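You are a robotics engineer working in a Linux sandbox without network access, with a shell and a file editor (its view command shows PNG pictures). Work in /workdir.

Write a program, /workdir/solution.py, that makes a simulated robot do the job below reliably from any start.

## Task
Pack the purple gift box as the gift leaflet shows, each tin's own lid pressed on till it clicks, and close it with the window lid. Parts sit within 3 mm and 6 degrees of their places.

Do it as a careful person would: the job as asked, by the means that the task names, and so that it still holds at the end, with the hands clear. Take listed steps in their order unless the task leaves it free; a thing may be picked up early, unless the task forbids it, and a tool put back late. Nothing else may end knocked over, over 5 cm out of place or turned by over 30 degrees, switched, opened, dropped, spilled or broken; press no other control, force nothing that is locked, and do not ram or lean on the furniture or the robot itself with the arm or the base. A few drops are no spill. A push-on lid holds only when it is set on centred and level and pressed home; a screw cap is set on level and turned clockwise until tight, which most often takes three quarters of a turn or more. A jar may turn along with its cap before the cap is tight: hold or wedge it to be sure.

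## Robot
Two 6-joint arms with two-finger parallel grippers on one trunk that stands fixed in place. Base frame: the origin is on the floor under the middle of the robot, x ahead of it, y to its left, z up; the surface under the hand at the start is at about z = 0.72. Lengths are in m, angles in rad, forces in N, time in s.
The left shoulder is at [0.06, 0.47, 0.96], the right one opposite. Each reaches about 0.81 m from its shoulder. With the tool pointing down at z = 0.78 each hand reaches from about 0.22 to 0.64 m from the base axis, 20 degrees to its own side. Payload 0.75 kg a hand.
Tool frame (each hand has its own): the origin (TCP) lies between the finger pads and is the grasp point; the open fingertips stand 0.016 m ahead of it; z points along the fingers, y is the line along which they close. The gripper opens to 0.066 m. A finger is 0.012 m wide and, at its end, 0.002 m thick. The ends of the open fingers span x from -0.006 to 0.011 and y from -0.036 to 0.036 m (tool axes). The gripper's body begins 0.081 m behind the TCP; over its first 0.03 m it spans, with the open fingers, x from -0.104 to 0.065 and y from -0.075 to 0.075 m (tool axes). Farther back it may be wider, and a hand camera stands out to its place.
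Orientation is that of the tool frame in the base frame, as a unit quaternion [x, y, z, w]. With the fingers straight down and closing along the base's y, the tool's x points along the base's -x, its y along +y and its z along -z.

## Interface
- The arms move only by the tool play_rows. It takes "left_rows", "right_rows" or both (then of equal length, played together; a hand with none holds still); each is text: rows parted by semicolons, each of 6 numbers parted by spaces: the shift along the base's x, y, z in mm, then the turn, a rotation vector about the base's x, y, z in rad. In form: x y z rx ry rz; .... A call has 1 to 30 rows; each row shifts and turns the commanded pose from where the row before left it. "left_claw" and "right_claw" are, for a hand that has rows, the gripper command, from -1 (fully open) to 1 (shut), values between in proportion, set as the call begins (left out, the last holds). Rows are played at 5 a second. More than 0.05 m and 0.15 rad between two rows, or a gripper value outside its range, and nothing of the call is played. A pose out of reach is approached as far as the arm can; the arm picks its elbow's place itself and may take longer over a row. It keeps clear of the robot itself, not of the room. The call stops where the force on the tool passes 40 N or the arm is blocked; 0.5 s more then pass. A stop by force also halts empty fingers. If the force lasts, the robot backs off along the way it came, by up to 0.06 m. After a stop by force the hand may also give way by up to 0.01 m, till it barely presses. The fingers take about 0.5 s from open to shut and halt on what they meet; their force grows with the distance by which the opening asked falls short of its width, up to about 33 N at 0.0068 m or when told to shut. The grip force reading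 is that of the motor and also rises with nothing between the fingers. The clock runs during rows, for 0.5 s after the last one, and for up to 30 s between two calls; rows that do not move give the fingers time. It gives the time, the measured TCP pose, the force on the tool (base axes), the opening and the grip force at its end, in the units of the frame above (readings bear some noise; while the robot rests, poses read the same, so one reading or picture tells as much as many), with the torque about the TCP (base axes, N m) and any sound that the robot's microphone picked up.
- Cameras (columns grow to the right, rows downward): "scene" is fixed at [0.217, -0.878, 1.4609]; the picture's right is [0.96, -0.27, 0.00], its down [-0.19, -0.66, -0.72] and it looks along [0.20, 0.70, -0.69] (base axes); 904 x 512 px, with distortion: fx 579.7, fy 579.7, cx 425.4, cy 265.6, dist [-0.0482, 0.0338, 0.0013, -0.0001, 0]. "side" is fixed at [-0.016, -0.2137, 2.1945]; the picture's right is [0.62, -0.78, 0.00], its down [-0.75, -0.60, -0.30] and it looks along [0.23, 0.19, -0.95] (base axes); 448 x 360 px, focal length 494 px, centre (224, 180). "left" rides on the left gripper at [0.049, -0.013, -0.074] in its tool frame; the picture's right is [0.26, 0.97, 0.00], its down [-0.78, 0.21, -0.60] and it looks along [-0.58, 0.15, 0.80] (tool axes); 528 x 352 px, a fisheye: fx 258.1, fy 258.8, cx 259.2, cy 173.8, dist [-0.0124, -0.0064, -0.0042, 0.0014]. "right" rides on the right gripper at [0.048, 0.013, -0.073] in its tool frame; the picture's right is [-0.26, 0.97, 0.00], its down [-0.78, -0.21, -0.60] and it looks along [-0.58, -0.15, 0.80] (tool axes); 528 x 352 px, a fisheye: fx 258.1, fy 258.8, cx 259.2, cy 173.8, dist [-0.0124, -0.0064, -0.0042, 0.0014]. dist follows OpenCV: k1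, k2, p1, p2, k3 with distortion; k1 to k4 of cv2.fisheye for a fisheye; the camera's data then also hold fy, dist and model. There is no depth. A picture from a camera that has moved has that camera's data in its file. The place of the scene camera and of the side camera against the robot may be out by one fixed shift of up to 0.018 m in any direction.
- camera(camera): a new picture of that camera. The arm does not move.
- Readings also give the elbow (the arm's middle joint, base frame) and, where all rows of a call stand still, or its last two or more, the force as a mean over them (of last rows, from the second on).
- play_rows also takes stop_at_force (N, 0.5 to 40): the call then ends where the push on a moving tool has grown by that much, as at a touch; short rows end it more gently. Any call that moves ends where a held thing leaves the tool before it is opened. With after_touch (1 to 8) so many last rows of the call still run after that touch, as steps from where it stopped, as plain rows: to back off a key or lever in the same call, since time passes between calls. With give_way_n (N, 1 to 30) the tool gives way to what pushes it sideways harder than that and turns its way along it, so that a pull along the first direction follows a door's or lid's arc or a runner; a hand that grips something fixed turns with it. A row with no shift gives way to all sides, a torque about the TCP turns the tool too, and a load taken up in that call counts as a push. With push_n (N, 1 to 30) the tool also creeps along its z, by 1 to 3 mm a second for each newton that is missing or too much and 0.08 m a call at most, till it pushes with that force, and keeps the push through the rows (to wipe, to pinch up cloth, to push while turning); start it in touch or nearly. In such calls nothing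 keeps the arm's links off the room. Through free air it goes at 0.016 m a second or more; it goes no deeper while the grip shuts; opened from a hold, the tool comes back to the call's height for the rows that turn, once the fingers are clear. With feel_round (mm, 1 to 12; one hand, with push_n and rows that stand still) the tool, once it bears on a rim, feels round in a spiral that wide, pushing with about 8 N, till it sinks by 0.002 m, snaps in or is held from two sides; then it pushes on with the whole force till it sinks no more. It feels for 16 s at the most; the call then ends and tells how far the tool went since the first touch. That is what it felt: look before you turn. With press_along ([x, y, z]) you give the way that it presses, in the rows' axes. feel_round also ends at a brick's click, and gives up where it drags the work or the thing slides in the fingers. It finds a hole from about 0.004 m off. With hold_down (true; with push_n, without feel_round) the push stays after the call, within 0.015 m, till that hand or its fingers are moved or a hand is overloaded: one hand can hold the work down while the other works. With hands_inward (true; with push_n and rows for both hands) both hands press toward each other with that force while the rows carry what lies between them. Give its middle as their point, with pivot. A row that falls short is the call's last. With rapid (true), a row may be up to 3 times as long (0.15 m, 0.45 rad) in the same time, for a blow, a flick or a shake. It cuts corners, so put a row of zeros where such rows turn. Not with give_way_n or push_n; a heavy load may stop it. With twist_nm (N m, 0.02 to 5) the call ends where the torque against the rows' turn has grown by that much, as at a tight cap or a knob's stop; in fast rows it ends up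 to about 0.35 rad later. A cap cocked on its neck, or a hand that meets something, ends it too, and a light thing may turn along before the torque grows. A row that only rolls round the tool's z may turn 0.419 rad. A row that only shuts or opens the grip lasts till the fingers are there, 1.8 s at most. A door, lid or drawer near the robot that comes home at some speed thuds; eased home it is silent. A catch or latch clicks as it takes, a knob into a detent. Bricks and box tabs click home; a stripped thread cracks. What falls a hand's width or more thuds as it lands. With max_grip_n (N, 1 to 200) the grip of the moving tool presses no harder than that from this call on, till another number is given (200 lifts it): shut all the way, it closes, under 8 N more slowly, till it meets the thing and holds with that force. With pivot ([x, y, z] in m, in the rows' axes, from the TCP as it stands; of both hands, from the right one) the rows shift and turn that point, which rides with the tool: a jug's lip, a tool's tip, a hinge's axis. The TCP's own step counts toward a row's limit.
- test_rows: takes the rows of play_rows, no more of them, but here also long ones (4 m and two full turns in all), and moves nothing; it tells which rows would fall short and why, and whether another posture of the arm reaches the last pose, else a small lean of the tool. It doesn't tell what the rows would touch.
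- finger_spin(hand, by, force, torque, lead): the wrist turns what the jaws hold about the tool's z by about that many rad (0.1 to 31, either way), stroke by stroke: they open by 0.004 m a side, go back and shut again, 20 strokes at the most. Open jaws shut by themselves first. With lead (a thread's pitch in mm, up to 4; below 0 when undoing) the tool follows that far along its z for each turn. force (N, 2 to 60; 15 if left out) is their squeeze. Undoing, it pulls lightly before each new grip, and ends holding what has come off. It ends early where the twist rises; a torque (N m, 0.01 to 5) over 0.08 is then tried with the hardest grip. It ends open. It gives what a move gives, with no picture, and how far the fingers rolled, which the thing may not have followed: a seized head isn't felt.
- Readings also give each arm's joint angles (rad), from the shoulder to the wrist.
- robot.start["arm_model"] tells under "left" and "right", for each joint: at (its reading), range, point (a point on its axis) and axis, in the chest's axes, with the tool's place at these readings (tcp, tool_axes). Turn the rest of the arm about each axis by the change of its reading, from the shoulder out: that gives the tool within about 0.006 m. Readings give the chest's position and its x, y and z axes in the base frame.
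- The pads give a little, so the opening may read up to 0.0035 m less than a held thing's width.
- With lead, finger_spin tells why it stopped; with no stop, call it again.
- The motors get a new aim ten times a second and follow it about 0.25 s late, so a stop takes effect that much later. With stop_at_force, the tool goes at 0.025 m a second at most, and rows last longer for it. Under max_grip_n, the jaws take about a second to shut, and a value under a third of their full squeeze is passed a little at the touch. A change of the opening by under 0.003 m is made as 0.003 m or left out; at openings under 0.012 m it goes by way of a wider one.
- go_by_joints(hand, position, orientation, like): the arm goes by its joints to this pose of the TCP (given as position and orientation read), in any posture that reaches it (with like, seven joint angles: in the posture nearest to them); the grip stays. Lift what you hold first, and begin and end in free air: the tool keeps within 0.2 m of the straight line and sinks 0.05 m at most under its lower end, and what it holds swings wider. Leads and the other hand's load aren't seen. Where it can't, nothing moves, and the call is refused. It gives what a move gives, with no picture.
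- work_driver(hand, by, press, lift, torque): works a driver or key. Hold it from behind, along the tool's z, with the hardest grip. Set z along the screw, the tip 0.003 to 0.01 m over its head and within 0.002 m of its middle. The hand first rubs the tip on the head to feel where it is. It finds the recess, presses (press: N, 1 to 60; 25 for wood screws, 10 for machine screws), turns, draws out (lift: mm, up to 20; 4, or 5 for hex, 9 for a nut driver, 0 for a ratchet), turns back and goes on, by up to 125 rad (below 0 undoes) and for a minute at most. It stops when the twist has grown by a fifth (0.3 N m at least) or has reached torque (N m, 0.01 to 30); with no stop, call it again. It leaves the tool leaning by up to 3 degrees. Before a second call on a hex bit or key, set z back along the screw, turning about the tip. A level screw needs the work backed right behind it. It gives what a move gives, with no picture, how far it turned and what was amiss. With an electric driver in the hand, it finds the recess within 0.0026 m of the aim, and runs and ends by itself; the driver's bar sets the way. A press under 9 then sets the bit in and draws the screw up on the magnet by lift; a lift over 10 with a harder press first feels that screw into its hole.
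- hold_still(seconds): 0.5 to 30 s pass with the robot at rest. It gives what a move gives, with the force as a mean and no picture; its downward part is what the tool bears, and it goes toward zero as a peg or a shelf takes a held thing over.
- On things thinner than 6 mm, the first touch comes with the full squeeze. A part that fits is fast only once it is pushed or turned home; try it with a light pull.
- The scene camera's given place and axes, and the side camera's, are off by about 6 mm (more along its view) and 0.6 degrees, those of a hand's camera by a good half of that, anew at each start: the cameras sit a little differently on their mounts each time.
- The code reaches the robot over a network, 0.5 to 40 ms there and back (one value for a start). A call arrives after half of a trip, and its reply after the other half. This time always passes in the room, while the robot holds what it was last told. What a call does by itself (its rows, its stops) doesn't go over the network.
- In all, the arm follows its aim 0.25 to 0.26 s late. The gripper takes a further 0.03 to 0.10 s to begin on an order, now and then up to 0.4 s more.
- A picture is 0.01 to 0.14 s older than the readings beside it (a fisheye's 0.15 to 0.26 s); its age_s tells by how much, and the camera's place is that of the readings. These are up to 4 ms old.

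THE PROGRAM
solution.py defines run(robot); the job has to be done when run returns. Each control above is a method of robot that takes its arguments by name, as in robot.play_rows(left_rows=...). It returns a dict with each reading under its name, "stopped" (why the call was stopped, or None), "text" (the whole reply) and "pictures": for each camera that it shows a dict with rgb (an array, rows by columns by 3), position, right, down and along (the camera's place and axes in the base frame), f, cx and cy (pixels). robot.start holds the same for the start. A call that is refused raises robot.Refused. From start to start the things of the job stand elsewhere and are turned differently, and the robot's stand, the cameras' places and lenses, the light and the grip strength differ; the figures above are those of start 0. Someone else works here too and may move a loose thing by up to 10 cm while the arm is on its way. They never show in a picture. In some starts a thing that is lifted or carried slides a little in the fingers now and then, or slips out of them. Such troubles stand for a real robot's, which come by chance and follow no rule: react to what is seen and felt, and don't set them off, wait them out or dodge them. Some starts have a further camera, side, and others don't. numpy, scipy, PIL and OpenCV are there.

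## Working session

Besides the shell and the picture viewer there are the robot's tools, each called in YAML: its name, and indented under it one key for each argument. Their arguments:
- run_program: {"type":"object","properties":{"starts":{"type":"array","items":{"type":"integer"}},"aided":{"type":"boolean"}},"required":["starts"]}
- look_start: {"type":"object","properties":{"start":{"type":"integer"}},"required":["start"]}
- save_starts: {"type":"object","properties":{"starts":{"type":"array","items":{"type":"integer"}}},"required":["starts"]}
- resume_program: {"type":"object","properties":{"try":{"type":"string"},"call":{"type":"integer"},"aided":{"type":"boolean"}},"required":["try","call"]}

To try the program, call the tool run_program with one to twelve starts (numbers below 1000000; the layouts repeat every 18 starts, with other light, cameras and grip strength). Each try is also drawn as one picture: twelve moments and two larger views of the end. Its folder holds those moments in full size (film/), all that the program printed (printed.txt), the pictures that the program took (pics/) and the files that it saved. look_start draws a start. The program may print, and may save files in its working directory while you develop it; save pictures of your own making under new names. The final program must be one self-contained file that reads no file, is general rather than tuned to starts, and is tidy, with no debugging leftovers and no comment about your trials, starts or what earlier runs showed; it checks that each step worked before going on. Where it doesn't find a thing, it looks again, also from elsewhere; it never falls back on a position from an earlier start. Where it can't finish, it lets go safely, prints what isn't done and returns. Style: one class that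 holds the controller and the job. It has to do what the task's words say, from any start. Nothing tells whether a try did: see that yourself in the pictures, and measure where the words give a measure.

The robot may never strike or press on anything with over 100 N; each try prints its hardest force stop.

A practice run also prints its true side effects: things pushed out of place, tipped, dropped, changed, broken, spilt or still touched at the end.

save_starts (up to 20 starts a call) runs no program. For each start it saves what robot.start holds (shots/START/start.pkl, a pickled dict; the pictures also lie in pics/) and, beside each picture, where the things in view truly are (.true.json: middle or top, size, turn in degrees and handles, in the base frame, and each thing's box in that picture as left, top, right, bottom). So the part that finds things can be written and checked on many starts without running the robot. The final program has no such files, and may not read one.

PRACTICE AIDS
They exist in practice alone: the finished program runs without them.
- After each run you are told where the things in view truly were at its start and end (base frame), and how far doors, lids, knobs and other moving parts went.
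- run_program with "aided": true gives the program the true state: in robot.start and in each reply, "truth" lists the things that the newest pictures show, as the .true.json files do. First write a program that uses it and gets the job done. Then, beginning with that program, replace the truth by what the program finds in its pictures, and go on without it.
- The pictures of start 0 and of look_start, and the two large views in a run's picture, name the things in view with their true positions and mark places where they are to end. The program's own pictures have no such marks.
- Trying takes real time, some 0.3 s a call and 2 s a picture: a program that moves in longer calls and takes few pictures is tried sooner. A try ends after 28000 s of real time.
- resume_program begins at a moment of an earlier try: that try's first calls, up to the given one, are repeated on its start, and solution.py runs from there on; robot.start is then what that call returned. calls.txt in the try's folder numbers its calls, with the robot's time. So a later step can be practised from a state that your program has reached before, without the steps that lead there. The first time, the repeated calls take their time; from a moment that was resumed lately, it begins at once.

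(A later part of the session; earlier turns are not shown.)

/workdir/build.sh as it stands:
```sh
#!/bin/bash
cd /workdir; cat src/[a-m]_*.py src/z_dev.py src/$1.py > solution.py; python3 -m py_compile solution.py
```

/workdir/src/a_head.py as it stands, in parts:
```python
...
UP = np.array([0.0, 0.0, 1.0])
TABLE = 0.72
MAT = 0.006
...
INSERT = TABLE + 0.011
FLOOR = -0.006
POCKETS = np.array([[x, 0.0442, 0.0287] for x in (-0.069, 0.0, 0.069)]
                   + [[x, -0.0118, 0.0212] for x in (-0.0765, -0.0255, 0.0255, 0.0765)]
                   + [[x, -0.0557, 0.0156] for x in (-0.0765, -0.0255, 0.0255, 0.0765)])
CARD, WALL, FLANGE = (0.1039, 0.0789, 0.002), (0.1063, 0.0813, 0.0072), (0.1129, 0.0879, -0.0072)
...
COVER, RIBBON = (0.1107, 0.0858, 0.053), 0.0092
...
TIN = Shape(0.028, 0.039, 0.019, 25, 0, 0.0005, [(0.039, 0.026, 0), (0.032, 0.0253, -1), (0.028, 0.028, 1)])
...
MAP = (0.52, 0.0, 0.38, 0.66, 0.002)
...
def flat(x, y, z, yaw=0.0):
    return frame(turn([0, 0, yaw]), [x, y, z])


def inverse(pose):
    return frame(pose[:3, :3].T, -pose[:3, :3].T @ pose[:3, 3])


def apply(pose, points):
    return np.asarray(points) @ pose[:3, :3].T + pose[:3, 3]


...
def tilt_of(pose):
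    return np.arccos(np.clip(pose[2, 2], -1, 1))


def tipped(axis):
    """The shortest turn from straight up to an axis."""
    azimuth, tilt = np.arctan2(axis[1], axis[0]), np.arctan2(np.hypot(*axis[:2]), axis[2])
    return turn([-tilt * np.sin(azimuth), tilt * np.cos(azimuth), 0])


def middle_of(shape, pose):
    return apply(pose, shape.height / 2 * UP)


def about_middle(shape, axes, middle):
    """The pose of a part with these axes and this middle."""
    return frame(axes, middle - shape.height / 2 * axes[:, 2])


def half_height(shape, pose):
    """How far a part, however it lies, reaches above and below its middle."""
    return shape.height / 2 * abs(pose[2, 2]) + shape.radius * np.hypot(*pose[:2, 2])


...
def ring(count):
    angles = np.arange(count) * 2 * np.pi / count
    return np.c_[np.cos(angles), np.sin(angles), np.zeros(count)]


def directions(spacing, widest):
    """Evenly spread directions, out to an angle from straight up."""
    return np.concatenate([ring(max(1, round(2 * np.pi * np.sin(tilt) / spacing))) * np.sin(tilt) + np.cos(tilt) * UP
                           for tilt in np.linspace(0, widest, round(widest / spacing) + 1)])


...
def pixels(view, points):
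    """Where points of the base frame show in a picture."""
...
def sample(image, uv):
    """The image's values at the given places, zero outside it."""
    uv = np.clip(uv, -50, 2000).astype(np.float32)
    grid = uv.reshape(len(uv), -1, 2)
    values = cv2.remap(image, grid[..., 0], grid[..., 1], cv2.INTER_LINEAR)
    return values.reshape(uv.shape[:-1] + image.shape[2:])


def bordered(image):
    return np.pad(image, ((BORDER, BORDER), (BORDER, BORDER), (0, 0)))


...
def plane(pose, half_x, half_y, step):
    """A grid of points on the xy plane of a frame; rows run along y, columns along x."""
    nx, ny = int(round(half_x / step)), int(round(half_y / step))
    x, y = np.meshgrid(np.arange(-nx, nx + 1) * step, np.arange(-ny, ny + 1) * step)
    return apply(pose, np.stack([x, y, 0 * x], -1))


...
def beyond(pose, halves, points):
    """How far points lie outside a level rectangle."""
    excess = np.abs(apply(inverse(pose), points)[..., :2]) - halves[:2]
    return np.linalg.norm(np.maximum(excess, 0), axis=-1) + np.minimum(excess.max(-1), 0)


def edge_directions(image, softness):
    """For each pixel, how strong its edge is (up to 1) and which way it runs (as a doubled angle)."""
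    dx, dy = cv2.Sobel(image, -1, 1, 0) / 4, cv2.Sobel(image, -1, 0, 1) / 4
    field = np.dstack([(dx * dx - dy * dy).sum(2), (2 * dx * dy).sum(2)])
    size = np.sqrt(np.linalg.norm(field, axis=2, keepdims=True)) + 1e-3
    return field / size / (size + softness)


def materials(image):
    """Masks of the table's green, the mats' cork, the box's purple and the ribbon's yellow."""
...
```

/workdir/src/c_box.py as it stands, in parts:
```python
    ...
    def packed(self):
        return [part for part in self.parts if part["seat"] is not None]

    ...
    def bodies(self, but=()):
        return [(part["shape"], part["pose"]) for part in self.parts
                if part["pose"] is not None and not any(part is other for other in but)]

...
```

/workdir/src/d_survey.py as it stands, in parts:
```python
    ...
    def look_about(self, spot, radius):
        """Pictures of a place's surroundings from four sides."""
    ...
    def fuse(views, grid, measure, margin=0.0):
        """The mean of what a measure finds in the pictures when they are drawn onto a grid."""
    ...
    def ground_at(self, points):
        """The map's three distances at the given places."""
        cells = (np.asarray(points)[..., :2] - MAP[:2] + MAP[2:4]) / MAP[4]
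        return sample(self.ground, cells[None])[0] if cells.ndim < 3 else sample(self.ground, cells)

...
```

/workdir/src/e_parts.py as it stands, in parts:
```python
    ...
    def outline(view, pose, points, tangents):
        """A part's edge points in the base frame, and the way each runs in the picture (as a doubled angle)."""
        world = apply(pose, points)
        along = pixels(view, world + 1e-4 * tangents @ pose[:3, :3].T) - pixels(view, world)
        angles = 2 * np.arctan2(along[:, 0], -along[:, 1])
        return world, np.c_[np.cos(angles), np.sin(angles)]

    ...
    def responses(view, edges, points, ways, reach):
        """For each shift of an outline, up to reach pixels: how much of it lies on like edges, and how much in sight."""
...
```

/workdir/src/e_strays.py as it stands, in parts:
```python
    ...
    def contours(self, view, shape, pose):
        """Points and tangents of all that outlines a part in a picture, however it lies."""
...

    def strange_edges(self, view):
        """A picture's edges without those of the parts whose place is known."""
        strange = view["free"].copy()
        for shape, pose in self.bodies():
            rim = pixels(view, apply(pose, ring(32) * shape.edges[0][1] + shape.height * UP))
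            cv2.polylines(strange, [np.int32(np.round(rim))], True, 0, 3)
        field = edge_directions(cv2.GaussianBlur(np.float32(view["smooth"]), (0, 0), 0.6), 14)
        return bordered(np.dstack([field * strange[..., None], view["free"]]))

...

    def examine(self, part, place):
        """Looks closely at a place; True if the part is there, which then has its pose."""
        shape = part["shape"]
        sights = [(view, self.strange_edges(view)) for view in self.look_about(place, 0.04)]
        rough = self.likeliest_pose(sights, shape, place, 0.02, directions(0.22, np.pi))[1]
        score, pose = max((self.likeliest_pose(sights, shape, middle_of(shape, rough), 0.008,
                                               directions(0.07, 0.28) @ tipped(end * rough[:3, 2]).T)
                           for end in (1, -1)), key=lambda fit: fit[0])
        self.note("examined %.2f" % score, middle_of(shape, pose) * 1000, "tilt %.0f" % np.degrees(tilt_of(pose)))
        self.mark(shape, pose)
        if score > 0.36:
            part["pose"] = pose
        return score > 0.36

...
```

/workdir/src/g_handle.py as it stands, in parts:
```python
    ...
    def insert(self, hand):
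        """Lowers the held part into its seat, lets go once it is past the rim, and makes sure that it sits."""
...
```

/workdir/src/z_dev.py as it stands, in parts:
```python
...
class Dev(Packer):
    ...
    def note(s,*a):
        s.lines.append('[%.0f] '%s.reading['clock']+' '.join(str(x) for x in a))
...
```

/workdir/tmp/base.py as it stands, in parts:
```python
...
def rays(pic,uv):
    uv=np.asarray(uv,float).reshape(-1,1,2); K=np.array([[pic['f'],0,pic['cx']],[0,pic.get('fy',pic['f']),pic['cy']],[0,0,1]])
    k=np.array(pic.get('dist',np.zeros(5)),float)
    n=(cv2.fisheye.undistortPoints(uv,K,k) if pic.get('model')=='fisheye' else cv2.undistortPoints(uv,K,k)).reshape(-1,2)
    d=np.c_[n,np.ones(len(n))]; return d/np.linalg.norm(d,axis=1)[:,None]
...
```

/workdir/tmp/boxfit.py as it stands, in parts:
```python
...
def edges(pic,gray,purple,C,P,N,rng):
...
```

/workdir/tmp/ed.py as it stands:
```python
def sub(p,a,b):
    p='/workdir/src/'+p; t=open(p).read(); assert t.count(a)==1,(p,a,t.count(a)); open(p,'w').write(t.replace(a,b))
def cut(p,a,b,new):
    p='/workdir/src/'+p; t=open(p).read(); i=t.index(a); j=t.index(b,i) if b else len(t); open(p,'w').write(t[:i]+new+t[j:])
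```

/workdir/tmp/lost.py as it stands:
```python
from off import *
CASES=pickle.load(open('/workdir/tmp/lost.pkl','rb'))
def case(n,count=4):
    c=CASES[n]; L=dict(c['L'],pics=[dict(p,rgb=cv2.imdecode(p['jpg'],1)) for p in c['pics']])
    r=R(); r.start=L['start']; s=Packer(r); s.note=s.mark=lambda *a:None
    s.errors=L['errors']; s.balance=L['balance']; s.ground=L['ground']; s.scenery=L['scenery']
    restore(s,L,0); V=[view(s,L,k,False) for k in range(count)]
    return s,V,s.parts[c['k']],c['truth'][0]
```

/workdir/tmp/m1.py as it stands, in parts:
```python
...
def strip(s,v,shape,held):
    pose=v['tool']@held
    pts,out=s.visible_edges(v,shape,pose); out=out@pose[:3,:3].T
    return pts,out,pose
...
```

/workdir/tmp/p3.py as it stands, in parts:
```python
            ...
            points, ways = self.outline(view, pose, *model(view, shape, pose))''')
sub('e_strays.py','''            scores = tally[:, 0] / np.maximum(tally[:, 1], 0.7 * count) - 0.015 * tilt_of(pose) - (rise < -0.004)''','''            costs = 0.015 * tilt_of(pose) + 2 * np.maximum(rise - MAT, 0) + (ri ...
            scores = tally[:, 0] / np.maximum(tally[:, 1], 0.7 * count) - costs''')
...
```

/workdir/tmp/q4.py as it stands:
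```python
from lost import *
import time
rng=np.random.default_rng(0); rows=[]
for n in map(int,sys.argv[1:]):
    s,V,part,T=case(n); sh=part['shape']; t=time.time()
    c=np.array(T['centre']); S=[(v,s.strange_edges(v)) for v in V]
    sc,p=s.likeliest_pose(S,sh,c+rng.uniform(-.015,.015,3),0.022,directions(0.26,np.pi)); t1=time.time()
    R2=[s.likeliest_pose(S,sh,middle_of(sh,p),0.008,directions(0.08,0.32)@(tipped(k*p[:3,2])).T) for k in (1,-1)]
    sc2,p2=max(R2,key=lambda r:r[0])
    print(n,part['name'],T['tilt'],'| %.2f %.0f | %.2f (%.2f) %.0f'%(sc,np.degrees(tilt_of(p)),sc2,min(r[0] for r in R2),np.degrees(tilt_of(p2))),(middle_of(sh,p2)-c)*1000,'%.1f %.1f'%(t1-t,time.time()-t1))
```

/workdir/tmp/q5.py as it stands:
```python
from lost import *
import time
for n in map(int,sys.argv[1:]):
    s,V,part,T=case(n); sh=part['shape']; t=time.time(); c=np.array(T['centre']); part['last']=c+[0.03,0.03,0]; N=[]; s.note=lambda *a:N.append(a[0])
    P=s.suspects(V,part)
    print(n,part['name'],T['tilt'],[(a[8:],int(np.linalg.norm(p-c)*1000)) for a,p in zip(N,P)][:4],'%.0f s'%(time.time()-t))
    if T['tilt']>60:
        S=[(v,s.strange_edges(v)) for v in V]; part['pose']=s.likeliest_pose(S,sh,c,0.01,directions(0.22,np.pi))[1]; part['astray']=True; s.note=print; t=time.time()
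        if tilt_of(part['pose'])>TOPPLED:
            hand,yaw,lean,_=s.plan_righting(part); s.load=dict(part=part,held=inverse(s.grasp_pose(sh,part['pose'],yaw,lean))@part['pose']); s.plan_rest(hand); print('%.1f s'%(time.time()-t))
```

View /workdir/tmp/a.png

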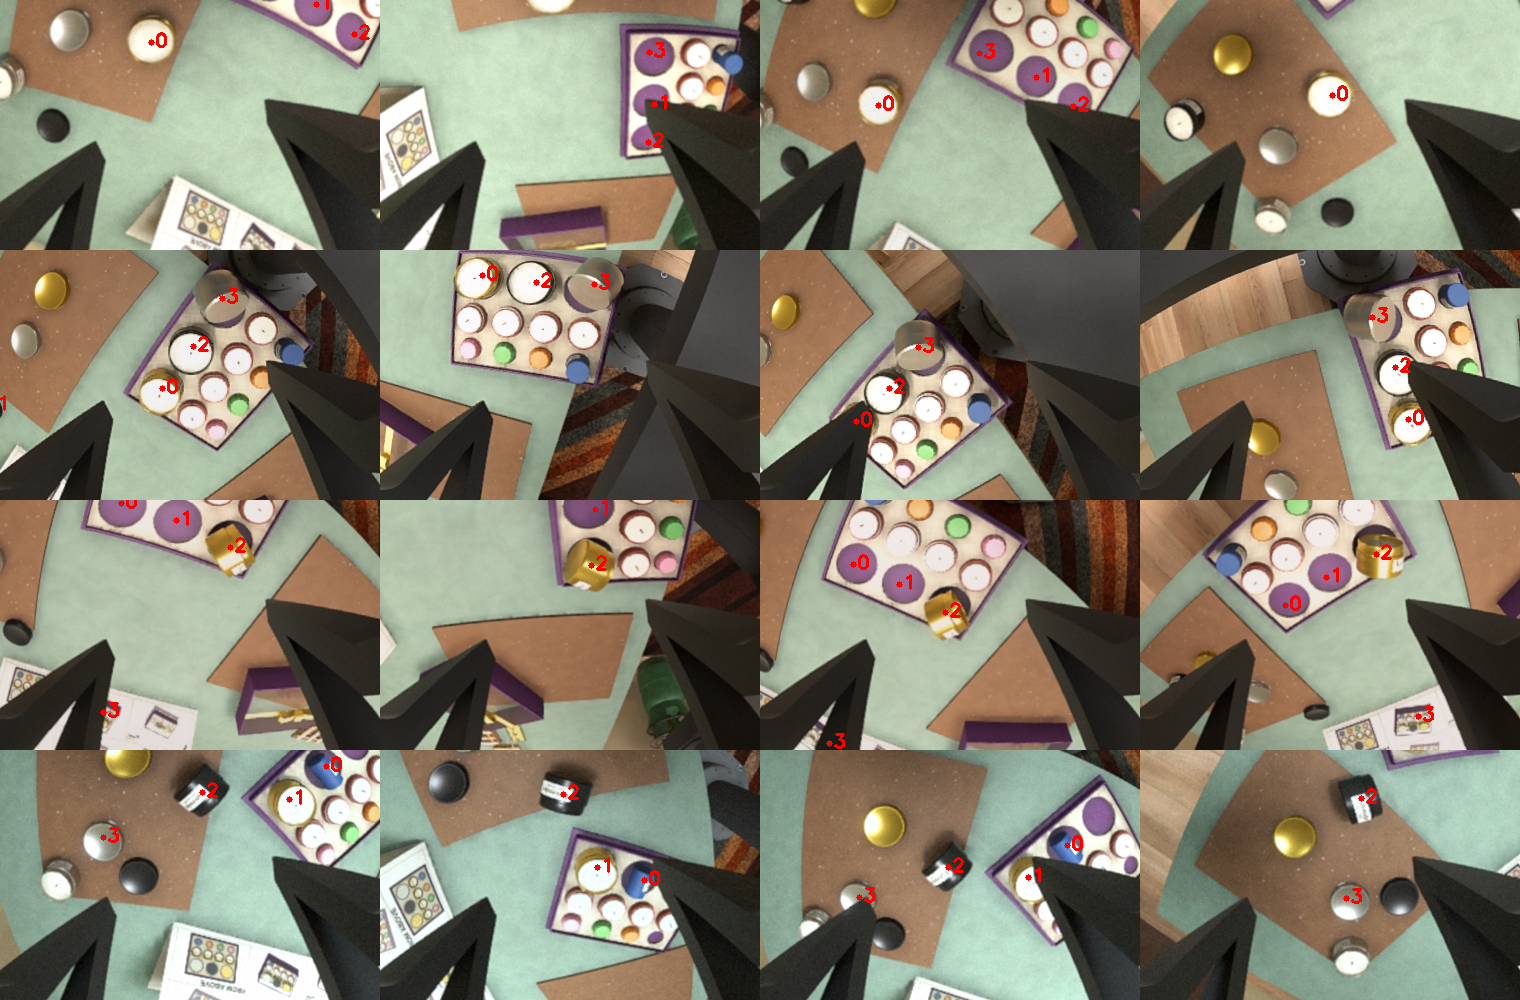

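```bash
cd /workdir && cat > tmp/p4.py <<'EOF'
import sys; sys.path.insert(0,'/workdir/tmp')
from ed import *
cut('e_strays.py','    def strange_edges(','    def examine(','''    def clues(self, view, part):
        """A picture with the edges that nothing known accounts for, and with where its colour isn't the part's."""
        image, strange = cv2.GaussianBlur(np.float32(view["smooth"]), (0, 0), 0.6), view["free"].copy()
        rims = [apply(pose, ring(32) * shape.edges[0][1] + shape.height * UP) for shape, pose in self.bodies()]
        rims += [apply(self.box, ring(32) * radius + [x, y, 0]) for x, y, radius in POCKETS]
        cv2.polylines(strange, list(np.int32(np.round(pixels(view, np.array(rims))))), True, 0, 2)
        colours = (image[..., ::2] + 4) / (image[..., 1:2] + 4)
        alien = materials(image)[..., :2].any(2) | ((colours > [1.2, 1.15]).all(2) & (colours[..., 1] > 0.7 * colours[..., 0]))
        if part["shape"] is not TIN:
            alien = np.abs(colours - np.clip(colours, *part["colour"].T)).sum(2) > 0.06 - 0.06 * alien
        return dict(view, edges=bordered(np.dstack([edge_directions(image, 14) * strange[..., None], view["free"]])),
                    alien=cv2.GaussianBlur(np.float32(alien * view["free"]), (0, 0), 4))

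    def likeliest_pose(self, views, shape, middle, span, axes):
        """Score and pose of a part that has one of these axes and its middle within a span of the given one."""
        middles = middle + span * (np.indices((25, 25, 25)).reshape(3, -1).T / 12 - 1)
        heights = middles[:, 2] - np.where(beyond(self.box, WALL, middles) < 0, INSERT + FLOOR, TABLE)
        doubts = 0.4 * np.mean([sample(view["alien"], pixels(view, middles)) for view in views], axis=0)
        for other, pose in self.bodies():
            x, y, z = apply(inverse(pose), middles).T
            gaps = np.hypot(np.maximum(np.hypot(x, y) - other.radius, 0), z - np.clip(z, -0.02, other.height))
            doubts += gaps < 0.8 * min(shape.radius, shape.height / 2)
        shifts = [pixels(view, middles) - pixels(view, middle) for view in views]
        reach, best = int(np.abs(shifts).max()) + 1, (-np.inf, None)
        for axis in axes:
            pose, tally, count = about_middle(shape, tipped(axis), middle), 0, 0
            for view, shift in zip(views, shifts):
                points, ways = self.outline(view, pose, *self.contours(view, shape, pose))
                tally += sample(self.responses(view, view["edges"], points, ways, reach), shift + reach)
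                count += len(points)
            rise = heights - half_height(shape, pose)
            costs = doubts + 0.015 * tilt_of(pose) + 2 * np.maximum(rise - MAT, 0) + (rise < -0.004)
            scores = tally[:, 0] / np.maximum(tally[:, 1], 0.7 * count) - costs
            if scores.max() > best[0]:
                best = (scores.max(), about_middle(shape, pose[:3, :3], middles[scores.argmax()]))
        return best

    def suspects(self, views, part):
        """The places where the pictures show something like the part, the likeliest first."""
        shape, grid = part["shape"], plane(flat(*MAP[:2], TABLE + 0.02), *MAP[2:])
        strange = self.fuse(views, grid, lambda image: 1 - materials(image)[..., :2].sum(2))[..., 0]
        for other, pose in self.bodies(self.packed()):
            strange *= np.linalg.norm((grid - middle_of(other, pose))[..., :2], axis=2) > other.radius + 0.004
        _, table, furnishings = cv2.split(self.ground_at(grid))
        strange *= (table > 0) & (furnishings < 0) & (beyond(self.cover, COVER, grid) > 0.01)
        strange = cv2.dilate(cv2.blur(strange, (9, 9)), np.ones((21, 21), np.uint8))
        views, found = [self.clues(view, part) for view in views], []
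        for seed in grid[::20, ::20][strange[::20, ::20] > 0.4]:
            seeing = [view for view in views if sample(view["free"], pixels(view, seed[None]))[0]]
            seeing = sorted(seeing, key=lambda view: np.linalg.norm(view["pose"][:3, 3] - seed))[:4]
            if len(seeing) > 1:
                score, pose = self.likeliest_pose(seeing, shape, seed + 0.008 * UP, 0.024, directions(0.35, 1.75))
                middle = middle_of(shape, pose)
                found.append((score - 0.4 * np.linalg.norm(middle - part["last"]), len(found), middle))
        places = []
        for score, _, middle in sorted(found, reverse=True):
            if score > 0.15 and all(np.linalg.norm(middle - other) > 0.025 for other in places):
                places.append(middle)
                self.note("suspect %.2f of %d" % (score, len(found)), middle * 1000)
        return places

''')
sub('e_strays.py','sights = [(view, self.strange_edges(view)) for view in self.look_about(place, 0.04)]','views = [self.clues(view, part) for view in self.look_about(place, 0.04)]')
sub('e_strays.py','self.likeliest_pose(sights, shape, place','self.likeliest_pose(views, shape, place')
sub('e_strays.py','self.likeliest_pose(sights, shape, middle_of','self.likeliest_pose(views, shape, middle_of')
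EOF
python3 tmp/p4.py; cd tmp; sed -i 's/S=\[(v,s.strange_edges(v)) for v in V\]/S=[s.clues(v,part) for v in V]/' q4.py q5.py; sed -i 's/if T\[.tilt.\]>60:/if 0:/' q5.py; python3 q5.py 1 3 4 6 7 12 13 15 18 19 20 22 24 25 30 32
```

```text
1 gold tin 0 [('0.64 of 43', 14), ('0.44 of 43', 104), ('0.26 of 43', 291), ('0.24 of 43', 317)] 13 s
3 silver tin 0 [('0.71 of 52', 5), ('0.33 of 52', 226), ('0.29 of 52', 199), ('0.24 of 52', 309)] 15 s
4 refill 0 [('0.74 of 63', 203), ('0.28 of 63', 129), ('0.23 of 63', 308), ('0.22 of 63', 239)] 15 s
6 green melt 20 [('0.65 of 104', 8)] 28 s
7 blue tube 0 [('0.66 of 58', 5)] 19 s
12 silver tin 157 [('0.60 of 47', 8), ('0.36 of 47', 424), ('0.29 of 47', 460), ('0.27 of 47', 465)] 18 s
13 silver tin 127 [('0.39 of 37', 409), ('0.38 of 37', 6), ('0.26 of 37', 135), ('0.25 of 37', 29)] 14 s
15 gold tin 3 [('0.40 of 47', 4), ('0.32 of 47', 348), ('0.27 of 47', 217), ('0.23 of 47', 285)] 16 s
18 gold tin 26 [('0.53 of 38', 8), ('0.23 of 38', 118), ('0.18 of 38', 150), ('0.18 of 38', 80)] 13 s
19 gold tin 90 [('0.30 of 40', 6), ('0.29 of 40', 359), ('0.24 of 40', 326), ('0.20 of 40', 149)] 14 s
20 blue tube 90 [('0.43 of 62', 4)] 18 s
22 gold tin 31 [('0.49 of 68', 4), ('0.38 of 68', 294), ('0.29 of 68', 76), ('0.27 of 68', 391)] 23 s
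24 gold tin 102 [('0.37 of 72', 332), ('0.33 of 72', 419), ('0.31 of 72', 6), ('0.25 of 72', 98)] 21 s
25 blue tube 90 [('0.33 of 45', 15)] 17 s
30 black tin 90 [('0.44 of 61', 2), ('0.42 of 61', 147), ('0.35 of 61', 143), ('0.33 of 61', 273)] 18 s
32 black tin 90 [('0.47 of 62', 2), ('0.42 of 62', 132), ('0.32 of 62', 260), ('0.31 of 62', 289)] 16 s
```

```bash
cd /workdir && python3 - <<'EOF'
import sys; sys.path.insert(0,'/workdir/tmp')
from ed import *
sub('e_strays.py','''            seeing = [view for view in views if sample(view["free"], pixels(view, seed[None]))[0]]
            seeing = sorted(seeing, key=lambda view: np.linalg.norm(view["pose"][:3, 3] - seed))[:4]
''','''            rays = np.array([view["pose"][:3, 3] - seed for view in views])
            slants = np.hypot(*rays.T[:2]) / rays[:, 2]
            seeing = [views[index] for index in slants.argsort() if slants[index] < 1.1]
            seeing = [view for view in seeing if sample(view["free"], pixels(view, seed[None]))[0]][:4]
''')
EOF
./build.sh xd
```

```text
(no output)
```

run_program:
  starts: [135,136,137,138,139,140]
  aided: true

```text
start 135: the program ran to its end; ended at 2372 s after 1255 calls; force stops 0; side effects: none; picture: runs/026_start135/film.png
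truly, at the start (base frame, m): purple gift box middle [0.414, -0.091, 0.73], turned -6.0 degrees; gold gift candle middle [0.445, -0.498, 0.744], turned 111.0 degrees; black gift candle middle [0.359, -0.448, 0.745], turned -105.0 degrees; silver gift candle middle [0.58, -0.445, 0.745], turned -90.0 degrees; red tea light cup middle [0.294, 0.29, 0.734], turned -159.0 degrees; tea light refill middle [0.391, 0.302, 0.74], turned 0.0 degrees; red tea light cup middle [0.322, 0.231, 0.734], turned 0.0 degrees; tea light refill middle [0.391, 0.231, 0.74], turned 0.0 degrees; red tea light cup middle [0.315, 0.153, 0.734], turned -51.0 degrees; tea light refill middle [0.391, 0.16, 0.74], turned 0.0 degrees; red tea light cup middle [0.322, 0.089, 0.734], turned 0.0 degrees; tea light refill middle [0.435, 0.065, 0.74], turned -83.0 degrees; pink wax melt middle [0.451, -0.28, 0.735], turned -94.0 degrees; green wax melt middle [0.402, -0.275, 0.735], turned 0.0 degrees; orange wax melt middle [0.701, -0.401, 0.73], turned -6.0 degrees; blue match tube middle [0.352, -0.268, 0.747], turned -173.0 degrees
truly, at the end (base frame, m): purple gift box middle [0.352, -0.046, 0.73], turned -4.0 degrees; gold gift candle middle [0.286, 0.003, 0.744], turned 113.0 degrees; black gift candle middle [0.355, -0.002, 0.744], turned -93.0 degrees; silver gift candle middle [0.424, -0.007, 0.744], turned -82.0 degrees; red tea light cup middle [0.428, -0.063, 0.733], turned -39.0 degrees; tea light refill middle [0.428, -0.063, 0.742], turned -96.0 degrees; red tea light cup middle [0.377, -0.059, 0.733], turned 56.0 degrees; tea light refill middle [0.376, -0.058, 0.742], turned -62.0 degrees; red tea light cup middle [0.326, -0.056, 0.733], turned -53.0 degrees; tea light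 refill middle [0.326, -0.057, 0.742], turned -17.0 degrees; red tea light cup middle [0.276, -0.052, 0.733], turned 44.0 degrees; tea light refill middle [0.276, -0.051, 0.742], turned -44.0 degrees; pink wax melt middle [0.272, -0.096, 0.734], turned -32.0 degrees; green wax melt middle [0.322, -0.1, 0.734], turned 82.0 degrees; orange wax melt middle [0.373, -0.103, 0.734], turned 66.0 degrees; blue match tube middle [0.32, -0.206, 0.735], turned -1.0 degrees
Mishap: dropped
Mishap: dropped
Mishap: the blue tube is not to be seen
Mishap: the blue tube is not to be seen
Mishap: the blue tube is not to be seen
Mishap: the blue tube is not to be seen
Mishap: dropped
Mishap: dropped
Mishap: dropped
Mishap: dropped

start 136: the program ran to its end; ended at 1391 s after 843 calls; force stops 0; side effects: none; picture: runs/026_start136/film.png
truly, at the start (base frame, m): purple gift box middle [0.438, -0.002, 0.73], turned -9.0 degrees; gold gift candle middle [0.493, -0.345, 0.745], turned -90.0 degrees; black gift candle middle [0.41, -0.402, 0.743], turned 174.0 degrees; silver gift candle middle [0.594, -0.403, 0.743], turned -151.0 degrees; red tea light cup middle [0.294, 0.419, 0.734], turned 116.0 degrees; tea light refill middle [0.391, 0.402, 0.74], turned 0.0 degrees; red tea light cup middle [0.298, 0.35, 0.734], turned -87.0 degrees; tea light refill middle [0.391, 0.331, 0.74], turned 0.0 degrees; red tea light cup middle [0.322, 0.26, 0.734], turned 0.0 degrees; tea light refill middle [0.391, 0.26, 0.74], turned 0.0 degrees; red tea light cup middle [0.29, 0.151, 0.732], turned -63.0 degrees; tea light refill middle [0.532, 0.152, 0.738], turned -15.0 degrees; pink wax melt middle [0.491, -0.175, 0.735], turned 0.0 degrees; green wax melt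 middle [0.436, -0.176, 0.735], turned -115.0 degrees; orange wax melt middle [0.68, -0.254, 0.73], turned -123.0 degrees; blue match tube middle [0.336, -0.376, 0.747], turned 177.0 degrees
truly, at the end (base frame, m): purple gift box middle [0.354, -0.034, 0.73], turned -2.0 degrees; gold gift candle middle [0.286, 0.012, 0.744], turned -23.0 degrees; black gift candle middle [0.356, 0.01, 0.744], turned 173.0 degrees; silver gift candle middle [0.424, 0.006, 0.744], turned -116.0 degrees; red tea light cup middle [0.429, -0.05, 0.733], turned -34.0 degrees; tea light refill middle [0.429, -0.05, 0.742], turned 24.0 degrees; red tea light cup middle [0.379, -0.048, 0.733], turned 146.0 degrees; tea light refill middle [0.379, -0.049, 0.742], turned -32.0 degrees; red tea light cup middle [0.328, -0.045, 0.733], turned -20.0 degrees; tea light refill middle [0.277, -0.043, 0.742], turned 29.0 degrees; red tea light cup middle [0.277, -0.043, 0.733], turned -63.0 degrees; tea light refill middle [0.329, -0.045, 0.742], turned -73.0 degrees; pink wax melt middle [0.274, -0.087, 0.734], turned 58.0 degrees; green wax melt middle [0.326, -0.09, 0.734], turned -95.0 degrees; orange wax melt middle [0.376, -0.091, 0.734], turned -51.0 degrees; blue match tube middle [0.428, -0.093, 0.746], turned -122.0 degrees
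Mishap: dropped
Mishap: dropped
Mishap: dropped
Mishap: dropped
Mishap: dropped

start 137: the program ran to its end; ended at 1975 s after 1150 calls; force stops 0; side effects: none; picture: runs/026_start137/film.png
truly, at the start (base frame, m): purple gift box middle [0.554, -0.098, 0.73], turned -86.0 degrees; gold gift candle middle [0.523, -0.538, 0.739], turned 69.0 degrees; black gift candle middle [0.506, -0.445, 0.745], turned -90.0 degrees; silver gift candle middle [0.679, -0.477, 0.745], turned -174.0 degrees; red tea light cup middle [0.418, 0.321, 0.734], turned 0.0 degrees; tea light refill middle [0.482, 0.333, 0.74], turned -137.0 degrees; red tea light cup middle [0.418, 0.25, 0.734], turned 0.0 degrees; tea light refill middle [0.514, 0.24, 0.74], turned -21.0 degrees; red tea light cup middle [0.384, 0.168, 0.732], turned 148.0 degrees; tea light refill middle [0.487, 0.179, 0.74], turned 0.0 degrees; red tea light cup middle [0.389, 0.05, 0.728], turned 96.0 degrees; tea light refill middle [0.49, 0.085, 0.74], turned -52.0 degrees; pink wax melt middle [0.58, -0.268, 0.735], turned -7.0 degrees; green wax melt middle [0.527, -0.281, 0.735], turned 154.0 degrees; orange wax melt middle [0.694, -0.192, 0.73], turned -126.0 degrees; blue match tube middle [0.44, -0.424, 0.747], turned 97.0 degrees
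truly, at the end (base frame, m): purple gift box middle [0.434, -0.092, 0.73], turned -87.0 degrees; gold gift candle middle [0.474, -0.022, 0.744], turned 150.0 degrees; black gift candle middle [0.478, -0.09, 0.744], turned 54.0 degrees; silver gift candle middle [0.482, -0.159, 0.744], turned -126.0 degrees; red tea light cup middle [0.425, -0.169, 0.733], turned -24.0 degrees; tea light refill middle [0.425, -0.168, 0.742], turned -169.0 degrees; red tea light cup middle [0.424, -0.119, 0.733], turned -32.0 degrees; tea light refill middle [0.424, -0.119, 0.742], turned -55.0 degrees; red tea light cup middle [0.421, -0.067, 0.733], turned 8.0 degrees; tea light refill middle [0.421, -0.067, 0.742], turned 11.0 degrees; red tea light cup middle [0.418, -0.017, 0.733], turned 93.0 degrees; tea light refill middle [0.418, -0.02, 0.74], turned 110.0 degrees; pink wax melt middle [0.375, -0.019, 0.734], turned 9.0 degrees; green wax melt middle [0.376, -0.07, 0.734], turned 169.0 degrees; orange wax melt middle [0.379, -0.121, 0.734], turned 3.0 degrees; blue match tube middle [0.381, -0.172, 0.746], turned 123.0 degrees
Mishap: dropped
Mishap: the refill doesn't sit in its place
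Mishap: the fingers missed the refill
Mishap: the refill is out of reach
Mishap: the refill is out of reach
Mishap: dropped
Mishap: dropped
Mishap: dropped
Mishap: dropped
Mishap: dropped

start 138: the program ran to its end; ended at 2068 s after 1184 calls; force stops 0; side effects: none; picture: runs/026_start138/film.png
truly, at the start (base frame, m): purple gift box middle [0.52, 0.0, 0.73], turned -90.0 degrees; gold gift candle middle [0.508, -0.43, 0.739], turned 85.0 degrees; black gift candle middle [0.422, -0.444, 0.739], turned -82.0 degrees; silver gift candle middle [0.659, -0.334, 0.745], turned -129.0 degrees; red tea light cup middle [0.361, 0.422, 0.734], turned 121.0 degrees; tea light refill middle [0.453, 0.432, 0.74], turned 147.0 degrees; red tea light cup middle [0.357, 0.329, 0.734], turned 5.0 degrees; tea light refill middle [0.485, 0.346, 0.74], turned -83.0 degrees; red tea light cup middle [0.363, 0.259, 0.734], turned 5.0 degrees; tea light refill middle [0.431, 0.264, 0.74], turned 5.0 degrees; red tea light cup middle [0.388, 0.166, 0.734], turned -159.0 degrees; tea light refill middle [0.474, 0.16, 0.738], turned -117.0 degrees; pink wax melt middle [0.541, -0.175, 0.735], turned 0.0 degrees; green wax melt middle [0.439, -0.157, 0.735], turned 47.0 degrees; orange wax melt middle [0.59, -0.147, 0.735], turned 65.0 degrees; blue match tube middle [0.38, -0.364, 0.747], turned 28.0 degrees
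truly, at the end (base frame, m): purple gift box middle [0.374, 0.014, 0.73], turned -89.0 degrees; gold gift candle middle [0.416, 0.084, 0.744], turned 134.0 degrees; black gift candle middle [0.418, 0.015, 0.744], turned 148.0 degrees; silver gift candle middle [0.419, -0.053, 0.744], turned -70.0 degrees; red tea light cup middle [0.365, -0.062, 0.733], turned 137.0 degrees; tea light refill middle [0.364, -0.063, 0.742], turned 94.0 degrees; red tea light cup middle [0.363, -0.012, 0.733], turned -21.0 degrees; tea light refill middle [0.363, -0.011, 0.742], turned -117.0 degrees; red tea light cup middle [0.362, 0.039, 0.733], turned -21.0 degrees; tea light refill middle [0.361, 0.039, 0.742], turned -23.0 degrees; red tea light cup middle [0.36, 0.09, 0.733], turned -174.0 degrees; tea light refill middle [0.36, 0.089, 0.742], turned -175.0 degrees; pink wax melt middle [0.316, 0.089, 0.734], turned 9.0 degrees; green wax melt middle [0.318, 0.039, 0.734], turned 95.0 degrees; orange wax melt middle [0.319, -0.012, 0.734], turned 75.0 degrees; blue match tube middle [0.321, -0.064, 0.746], turned 60.0 degrees
Mishap: dropped
Mishap: dropped
Mishap: dropped
Mishap: dropped
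Mishap: the right arm stopped: stopped in row 5 (right hand): the held thing left the tool; the commanded pose is now the measured one
Mishap: dropped
Mishap: the gold lid isn't where it was
Mishap: dropped
Mishap: the silver lid has caught on the rim
Mishap: the silver lid has caught on the rim
Mishap: the silver lid has caught on the rim
Mishap: the silver lid has caught on the rim

start 139: the program ran to its end; ended at 2129 s after 1163 calls; force stops 0; side effects: none; picture: runs/026_start139/film.png
truly, at the start (base frame, m): purple gift box middle [0.461, 0.012, 0.73], turned 30.0 degrees; gold gift candle middle [0.443, -0.345, 0.745], turned -90.0 degrees; black gift candle middle [0.383, -0.434, 0.739], turned -75.0 degrees; silver gift candle middle [0.554, -0.341, 0.745], turned -164.0 degrees; red tea light cup middle [0.27, 0.433, 0.734], turned -79.0 degrees; tea light refill middle [0.341, 0.402, 0.74], turned 0.0 degrees; red tea light cup middle [0.272, 0.331, 0.734], turned 0.0 degrees; tea light refill middle [0.341, 0.331, 0.74], turned 0.0 degrees; red tea light cup middle [0.272, 0.26, 0.734], turned 0.0 degrees; tea light refill middle [0.341, 0.26, 0.74], turned 0.0 degrees; red tea light cup middle [0.265, 0.165, 0.734], turned -155.0 degrees; tea light refill middle [0.341, 0.189, 0.74], turned 0.0 degrees; pink wax melt middle [0.441, -0.175, 0.735], turned 0.0 degrees; green wax melt middle [0.37, -0.174, 0.735], turned 150.0 degrees; orange wax melt middle [0.555, -0.165, 0.735], turned 87.0 degrees; blue match tube middle [0.292, -0.4, 0.744], turned 61.0 degrees
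truly, at the end (base frame, m): purple gift box middle [0.352, 0.009, 0.73], turned 30.0 degrees; gold gift candle middle [0.27, 0.013, 0.744], turned -56.0 degrees; black gift candle middle [0.33, 0.047, 0.744], turned -44.0 degrees; silver gift candle middle [0.39, 0.081, 0.744], turned -139.0 degrees; red tea light cup middle [0.424, 0.036, 0.733], turned 124.0 degrees; tea light refill middle [0.424, 0.035, 0.742], turned -44.0 degrees; red tea light cup middle [0.38, 0.011, 0.733], turned -87.0 degrees; tea light refill middle [0.38, 0.011, 0.742], turned -33.0 degrees; red tea light cup middle [0.336, -0.014, 0.733], turned -100.0 degrees; tea light refill middle [0.336, -0.014, 0.742], turned -22.0 degrees; red tea light cup middle [0.292, -0.04, 0.733], turned -165.0 degrees; tea light refill middle [0.292, -0.04, 0.742], turned -46.0 degrees; pink wax melt middle [0.313, -0.077, 0.734], turned 46.0 degrees; green wax melt middle [0.358, -0.053, 0.734], turned -165.0 degrees; orange wax melt middle [0.402, -0.027, 0.734], turned 148.0 degrees; blue match tube middle [0.447, -0.002, 0.746], turned 71.0 degrees
Mishap: dropped
Mishap: dropped
Mishap: dropped
Mishap: dropped
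Mishap: dropped

start 140: the program ran to its end; ended at 1514 s after 905 calls; force stops 0; side effects: none; picture: runs/026_start140/film.png
truly, at the start (base frame, m): purple gift box middle [0.497, -0.039, 0.73], turned -178.0 degrees; gold gift candle middle [0.51, -0.447, 0.744], turned -138.0 degrees; black gift candle middle [0.426, -0.469, 0.739], turned -179.0 degrees; silver gift candle middle [0.63, -0.395, 0.745], turned -90.0 degrees; red tea light cup middle [0.37, 0.373, 0.734], turned 32.0 degrees; tea light refill middle [0.429, 0.343, 0.74], turned 3.0 degrees; red tea light cup middle [0.364, 0.269, 0.734], turned 3.0 degrees; tea light refill middle [0.433, 0.272, 0.74], turned 3.0 degrees; red tea light cup middle [0.368, 0.198, 0.734], turned 3.0 degrees; tea light refill middle [0.437, 0.201, 0.74], turned 3.0 degrees; red tea light cup middle [0.35, 0.134, 0.734], turned -78.0 degrees; tea light refill middle [0.449, 0.097, 0.739], turned 104.0 degrees; pink wax melt middle [0.541, -0.225, 0.735], turned 0.0 degrees; green wax melt middle [0.44, -0.212, 0.735], turned -171.0 degrees; orange wax melt middle [0.666, -0.17, 0.73], turned 160.0 degrees; blue match tube middle [0.378, -0.395, 0.747], turned -90.0 degrees
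truly, at the end (base frame, m): purple gift box middle [0.404, -0.021, 0.73], turned -175.0 degrees; gold gift candle middle [0.476, -0.058, 0.744], turned -86.0 degrees; black gift candle middle [0.408, -0.064, 0.744], turned -174.0 degrees; silver gift candle middle [0.339, -0.071, 0.744], turned -60.0 degrees; red tea light cup middle [0.327, -0.016, 0.733], turned 8.0 degrees; tea light refill middle [0.326, -0.016, 0.742], turned -32.0 degrees; red tea light cup middle [0.377, -0.011, 0.733], turned -15.0 degrees; tea light refill middle [0.378, -0.012, 0.742], turned -36.0 degrees; red tea light cup middle [0.428, -0.007, 0.733], turned -4.0 degrees; tea light refill middle [0.428, -0.006, 0.742], turned 7.0 degrees; red tea light cup middle [0.479, -0.002, 0.733], turned 23.0 degrees; tea light refill middle [0.479, -0.003, 0.742], turned 115.0 degrees; pink wax melt middle [0.475, 0.042, 0.734], turned 57.0 degrees; green wax melt middle [0.424, 0.037, 0.734], turned -114.0 degrees; orange wax melt middle [0.374, 0.033, 0.734], turned -144.0 degrees; blue match tube middle [0.322, 0.028, 0.746], turned -54.0 degrees
Mishap: dropped
Mishap: dropped
Mishap: dropped
Mishap: dropped
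Mishap: dropped
Mishap: dropped
Mishap: dropped
```

```bash
cd /workdir && cp -r src bak/src_026; cat > tmp/dr.py <<'EOF'
# condensed view of the recoveries in a run
import sys,glob,re
for f in sorted(glob.glob('/workdir/runs/%s*/log.txt'%sys.argv[1].replace('_','_start'))):
    print('==',f.split('/')[-2]); out='';n=0
    for l in open(f):
        l=re.sub(r'^\[\d+\] ','',l.strip()); l=re.sub(r'\s+',' ',l)
        if l.startswith('pic'): pic=l.split()[1]; n=0
        elif l.startswith('MISHAP DROP'): out+='\n'+re.sub(r'\[.*?\] ','',l[12:],1)+' @'+pic
        elif l.startswith('MISHAP') and 'dropped' not in l: out+=' !'+l[7:][-32:]+'!'
        elif l.startswith('suspect'):
            n+=1
            if n<3: out+=' s'+l.split()[1]
        elif l.startswith('examined'): out+=' E%s/%s@%s'%(l.split()[1],l.split()[-1],pic)
        elif l.startswith('plan righting'): out+=' R(%s %s)'%(l.split()[-6],l.split()[-1])
        elif l.startswith('plan rest'): out+=' rest(%s %s)'%(l.split()[2],l.split()[-1])
        elif l.startswith('width') and out and not out.endswith(']'): out+=' w'+l.split()[1]
        elif l.startswith('SEAT') and out and not out.endswith(']'): out+=' SEAT'+(l[l.index('['):] if '[' in l else '[]')
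        elif 'Traceback' in l: out+=' TRACEBACK'
    print(out.strip())
EOF
python3 tmp/dr.py 026 | cut -c1-420
```

```text
== 026_start135
green melt 0.9 [([0.385, -0.271, 0.736], 0)] @106 s0.61 E0.56/4@117 w28.7 SEAT[(0.725, 0)]
blue tube 0.9 [([0.32, -0.206, 0.735], 90)] @131 s0.17 E0.26/74@142 s0.27 E0.27/74@159 s0.48 s0.33 E0.28/86@176 E0.23/53@181 !the blue tube is not to be seen! s0.16 E0.25/106@192 s0.19 E0.26/82@209 s0.41 s0.17 E0.28/93@226 E0.23/55@231 !the blue tube is not to be seen! s0.19 E0.27/77@242 s0.18 E0.27/74@259 s0.33 s0.18 E0.27/83@276 E0.22/54@281 !the blue tube is not to be seen! s0.18 E0.28/74@292 s0.26 E0.27/74@309 s0
gold tin 0.9 [([0.404, -0.104, 0.759], 22)] @333 s0.45 s0.25 E0.59/24@344 w54.7 SEAT[(0.725, 0)]
black tin 0.8 [([0.409, -0.285, 0.745], 0)] @352 s0.73 s0.20 E0.74/0@363 w54.6 SEAT[(0.725, 0)]
silver tin 0.7 [([0.592, -0.297, 0.745], 0)] @372 s0.61 s0.18 E0.65/0@383 w54.6 SEAT[(0.725, 0)]
gold lid 0.0 [([0.287, 0.001, 0.744], 0)] @392 s0.34 s0.25 E0.42/19@403 w56.8 SEAT[]
== 026_start136
blue tube 0.0 [([0.355, -0.352, 0.747], 0)] @122 s0.67 E0.69/0@133 w28.3 SEAT[(0.725, 0)]
gold tin 0.6 [([0.292, 0.01, 0.75], 12)] @141 s0.52 s0.23 E0.60/11@152 w54.5 SEAT[(0.725, 0)]
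black tin 0.0 [([0.368, -0.136, 0.752], 67)] @161 s0.43 s0.24 E0.53/68@172 R(0.00 -0.40) w54.6 rest(0.10 0.00) w54.9 SEAT[(0.725, 0)]
silver tin 0.0 [([0.505, -0.082, 0.74], 0)] @184 s0.60 s0.31 E0.63/0@195 w54.7 SEAT[(0.725, 0)]
black lid 0.0 [([0.356, 0.01, 0.744], 0)] @211 s0.68 s0.34 E0.72/4@222 w56.3 SEAT[]
== 026_start137
refill 0.7 [([0.486, -0.036, 0.737], 146)] @84 s0.57 s0.18 E0.65/15@95 w36.0 SEAT[(0.718, 155)] ! refill doesn't sit in its place! w39.6 !the fingers missed the refill! s0.33 s0.21 E0.33/7@117 E0.17/64@122 s0.32 s0.27 E0.35/23@139 E0.59/37@141 !the refill is out of reach! !the refill is out of reach! !GAVE UP refill! w34.6 SEAT[(0.728, 0)]
blue tube 0.0 [([0.396, -0.199, 0.761], 0)] @190 s0.43 E0.54/0@201 w28.4 SEAT[(0.725, 0)]
gold tin 0.8 [([0.548, -0.256, 0.745], 0)] @209 s0.68 s0.16 E0.66/0@220 w54.7 SEAT[(0.725, 0)]
black tin 0.7 [([0.624, -0.292, 0.754], 90)] @229 s0.35 s0.26 E0.51/91@240 R(0.00 0.20) w54.7 rest(2.01 1.58) s0.38 s0.28 E0.46/90@253 R(0.00 -0.20) w54.7 rest(0.68 0.47) s0.73 s0.31 E0.73/0@266 w54.7 SEAT[(0.725, 0)]
silver tin 0.7 [([0.477, -0.167, 0.751], 18)] @275 s0.42 s0.17 E0.50/15@286 w55.1 SEAT[(0.725, 0)]
gold lid 0.0 [([0.474, -0.023, 0.744], 0)] @295 s0.58 s0.37 E0.62/23@306 w56.9 SEAT[]
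== 026_start138
green melt 0.6 [([0.437, 0.014, 0.74], 90)] @106 s0.43 s0.27 E0.50/89@117 R(0.00 -0.60) w28.5 rest(0.31 0.25) s0.69 E0.61/4@130 w28.8 SEAT[(0.725, 0)]
blue tube 0.9 [([0.381, -0.321, 0.747], 0)] @144 s0.65 E0.66/0@155 w28.2 SEAT[(0.725, 0)]
gold tin 0.8 [([0.513, -0.217, 0.752], 17)] @163 s0.67 s0.41 E0.65/17@174 w54.6 SEAT[(0.725, 0)]
black tin 0.7 [([0.436, -0.436, 0.748], 90)] @183 s0.40 E0.52/91@194 R(0.00 -0.30) w54.6 rest(0.52 0.39) !ded pose is now the measured one! s0.34 s0.18 E0.59/90@207 R(0.00 -0.30) w54.6 rest(0.49 0.37) s0.73 s0.38 E0.74/0@220 w54.6 SEAT[(0.725, 0)]
silver tin 0.7 [([0.523, -0.105, 0.74], 0)] @229 s0.62 s0.49 E0.67/0@240 w54.6 SEAT[(0.725, 0)] !the gold lid isn't where it was! s0.66 s0.27 E0.74/4@259 w56.7 SEAT[]
silver lid 0.0 [([0.422, -0.054, 0.744], 0)] @275 s0.57 s0.25 E0.67/4@286 w56.1 !silver lid has caught on the rim! rest(0.00 0.00) w56.1 !silver lid has caught on the rim! rest(0.00 0.00) w56.7 !silver lid has caught on the rim! rest(0.00 0.00) w56.4 !silver lid has caught on the rim! !GAVE UP silver lid! rest(0.00 0.00)
== 026_start139
blue tube 0.8 [([0.458, -0.111, 0.735], 90)] @119 s0.39 E0.64/94@130 R(0.00 -0.30) w28.3 rest(2.03 1.54) s0.49 E0.50/90@143 R(0.00 0.20) w28.3 rest(2.01 1.56) s0.47 E0.58/87@156 R(0.00 0.30) w28.3 rest(2.04 1.53) s0.49 E0.59/90@169 R(0.00 0.30) w28.3 rest(2.01 1.56) s0.48 E0.52/90@182 R(0.01 -0.20) w28.3 rest(2.02 1.59) s0.52 E0.51/90@195 R(0.03 -0.60) w28.3 rest(0.35 0.08) s0.64 E0.64/0@208 w28.3 SEAT[(0.725, 180)]
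gold tin 0.0 [([0.445, -0.261, 0.758], 0)] @216 s0.62 s0.21 E0.58/0@227 w54.7 SEAT[(0.725, 0)]
black tin 0.8 [([0.333, 0.039, 0.749], 10)] @236 s0.50 s0.32 E0.63/11@247 SEAT[(0.724, 10)]
silver tin 0.7 [([0.529, -0.09, 0.74], 0)] @252 s0.64 s0.41 E0.62/8@263 w54.7 SEAT[(0.725, 0)]
silver lid 0.0 [([0.392, 0.078, 0.744], 0)] @287 s0.23 s0.22 E0.17/10@298 E0.25/36@303 E0.23/41@308 s0.28 s0.28 E0.18/66@325 E0.16/13@330 E0.16/69@335 s0.39 s0.35 E0.38/15@352 w57.0 w56.6 SEAT[]
== 026_start140
red cup 0.6 [([0.464, 0.041, 0.74], 0)] @52 s0.35 E0.49/4@63 w39.6 SEAT[(0.725, 0)]
refill 0.8 [([0.476, 0.096, 0.738], 17)] @96 s0.63 s0.22 E0.71/11@107 w34.4 SEAT[(0.728, 0)]
blue tube 0.0 [([0.43, -0.202, 0.747], 0)] @145 s0.59 s0.16 E0.64/0@156 w28.5 SEAT[(0.725, 0)]
gold tin 0.8 [([0.546, -0.179, 0.743], 9)] @164 s0.59 s0.30 E0.70/11@175 w54.8 SEAT[(0.725, 0)]
black tin 0.0 [([0.461, -0.398, 0.745], 0)] @184 s0.69 E0.72/0@195 w54.8 SEAT[(0.725, 0)]
silver tin 0.6 [([0.597, -0.282, 0.745], 0)] @204 s0.68 s0.22 E0.61/0@215 w54.8 SEAT[(0.725, 0)]
silver lid 0.0 [([0.34, -0.071, 0.744], 0)] @241 s0.71 s0.20 E0.69/4@252 w56.6 SEAT[]/workdir/tmp/dr.py:8: DeprecationWarning: 'count' is passed as positional argument
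  elif l.startswith('MISHAP DROP'): out+='\n'+re.sub(r'\[.*?\] ','',l[12:],1)+' @'+pic
```

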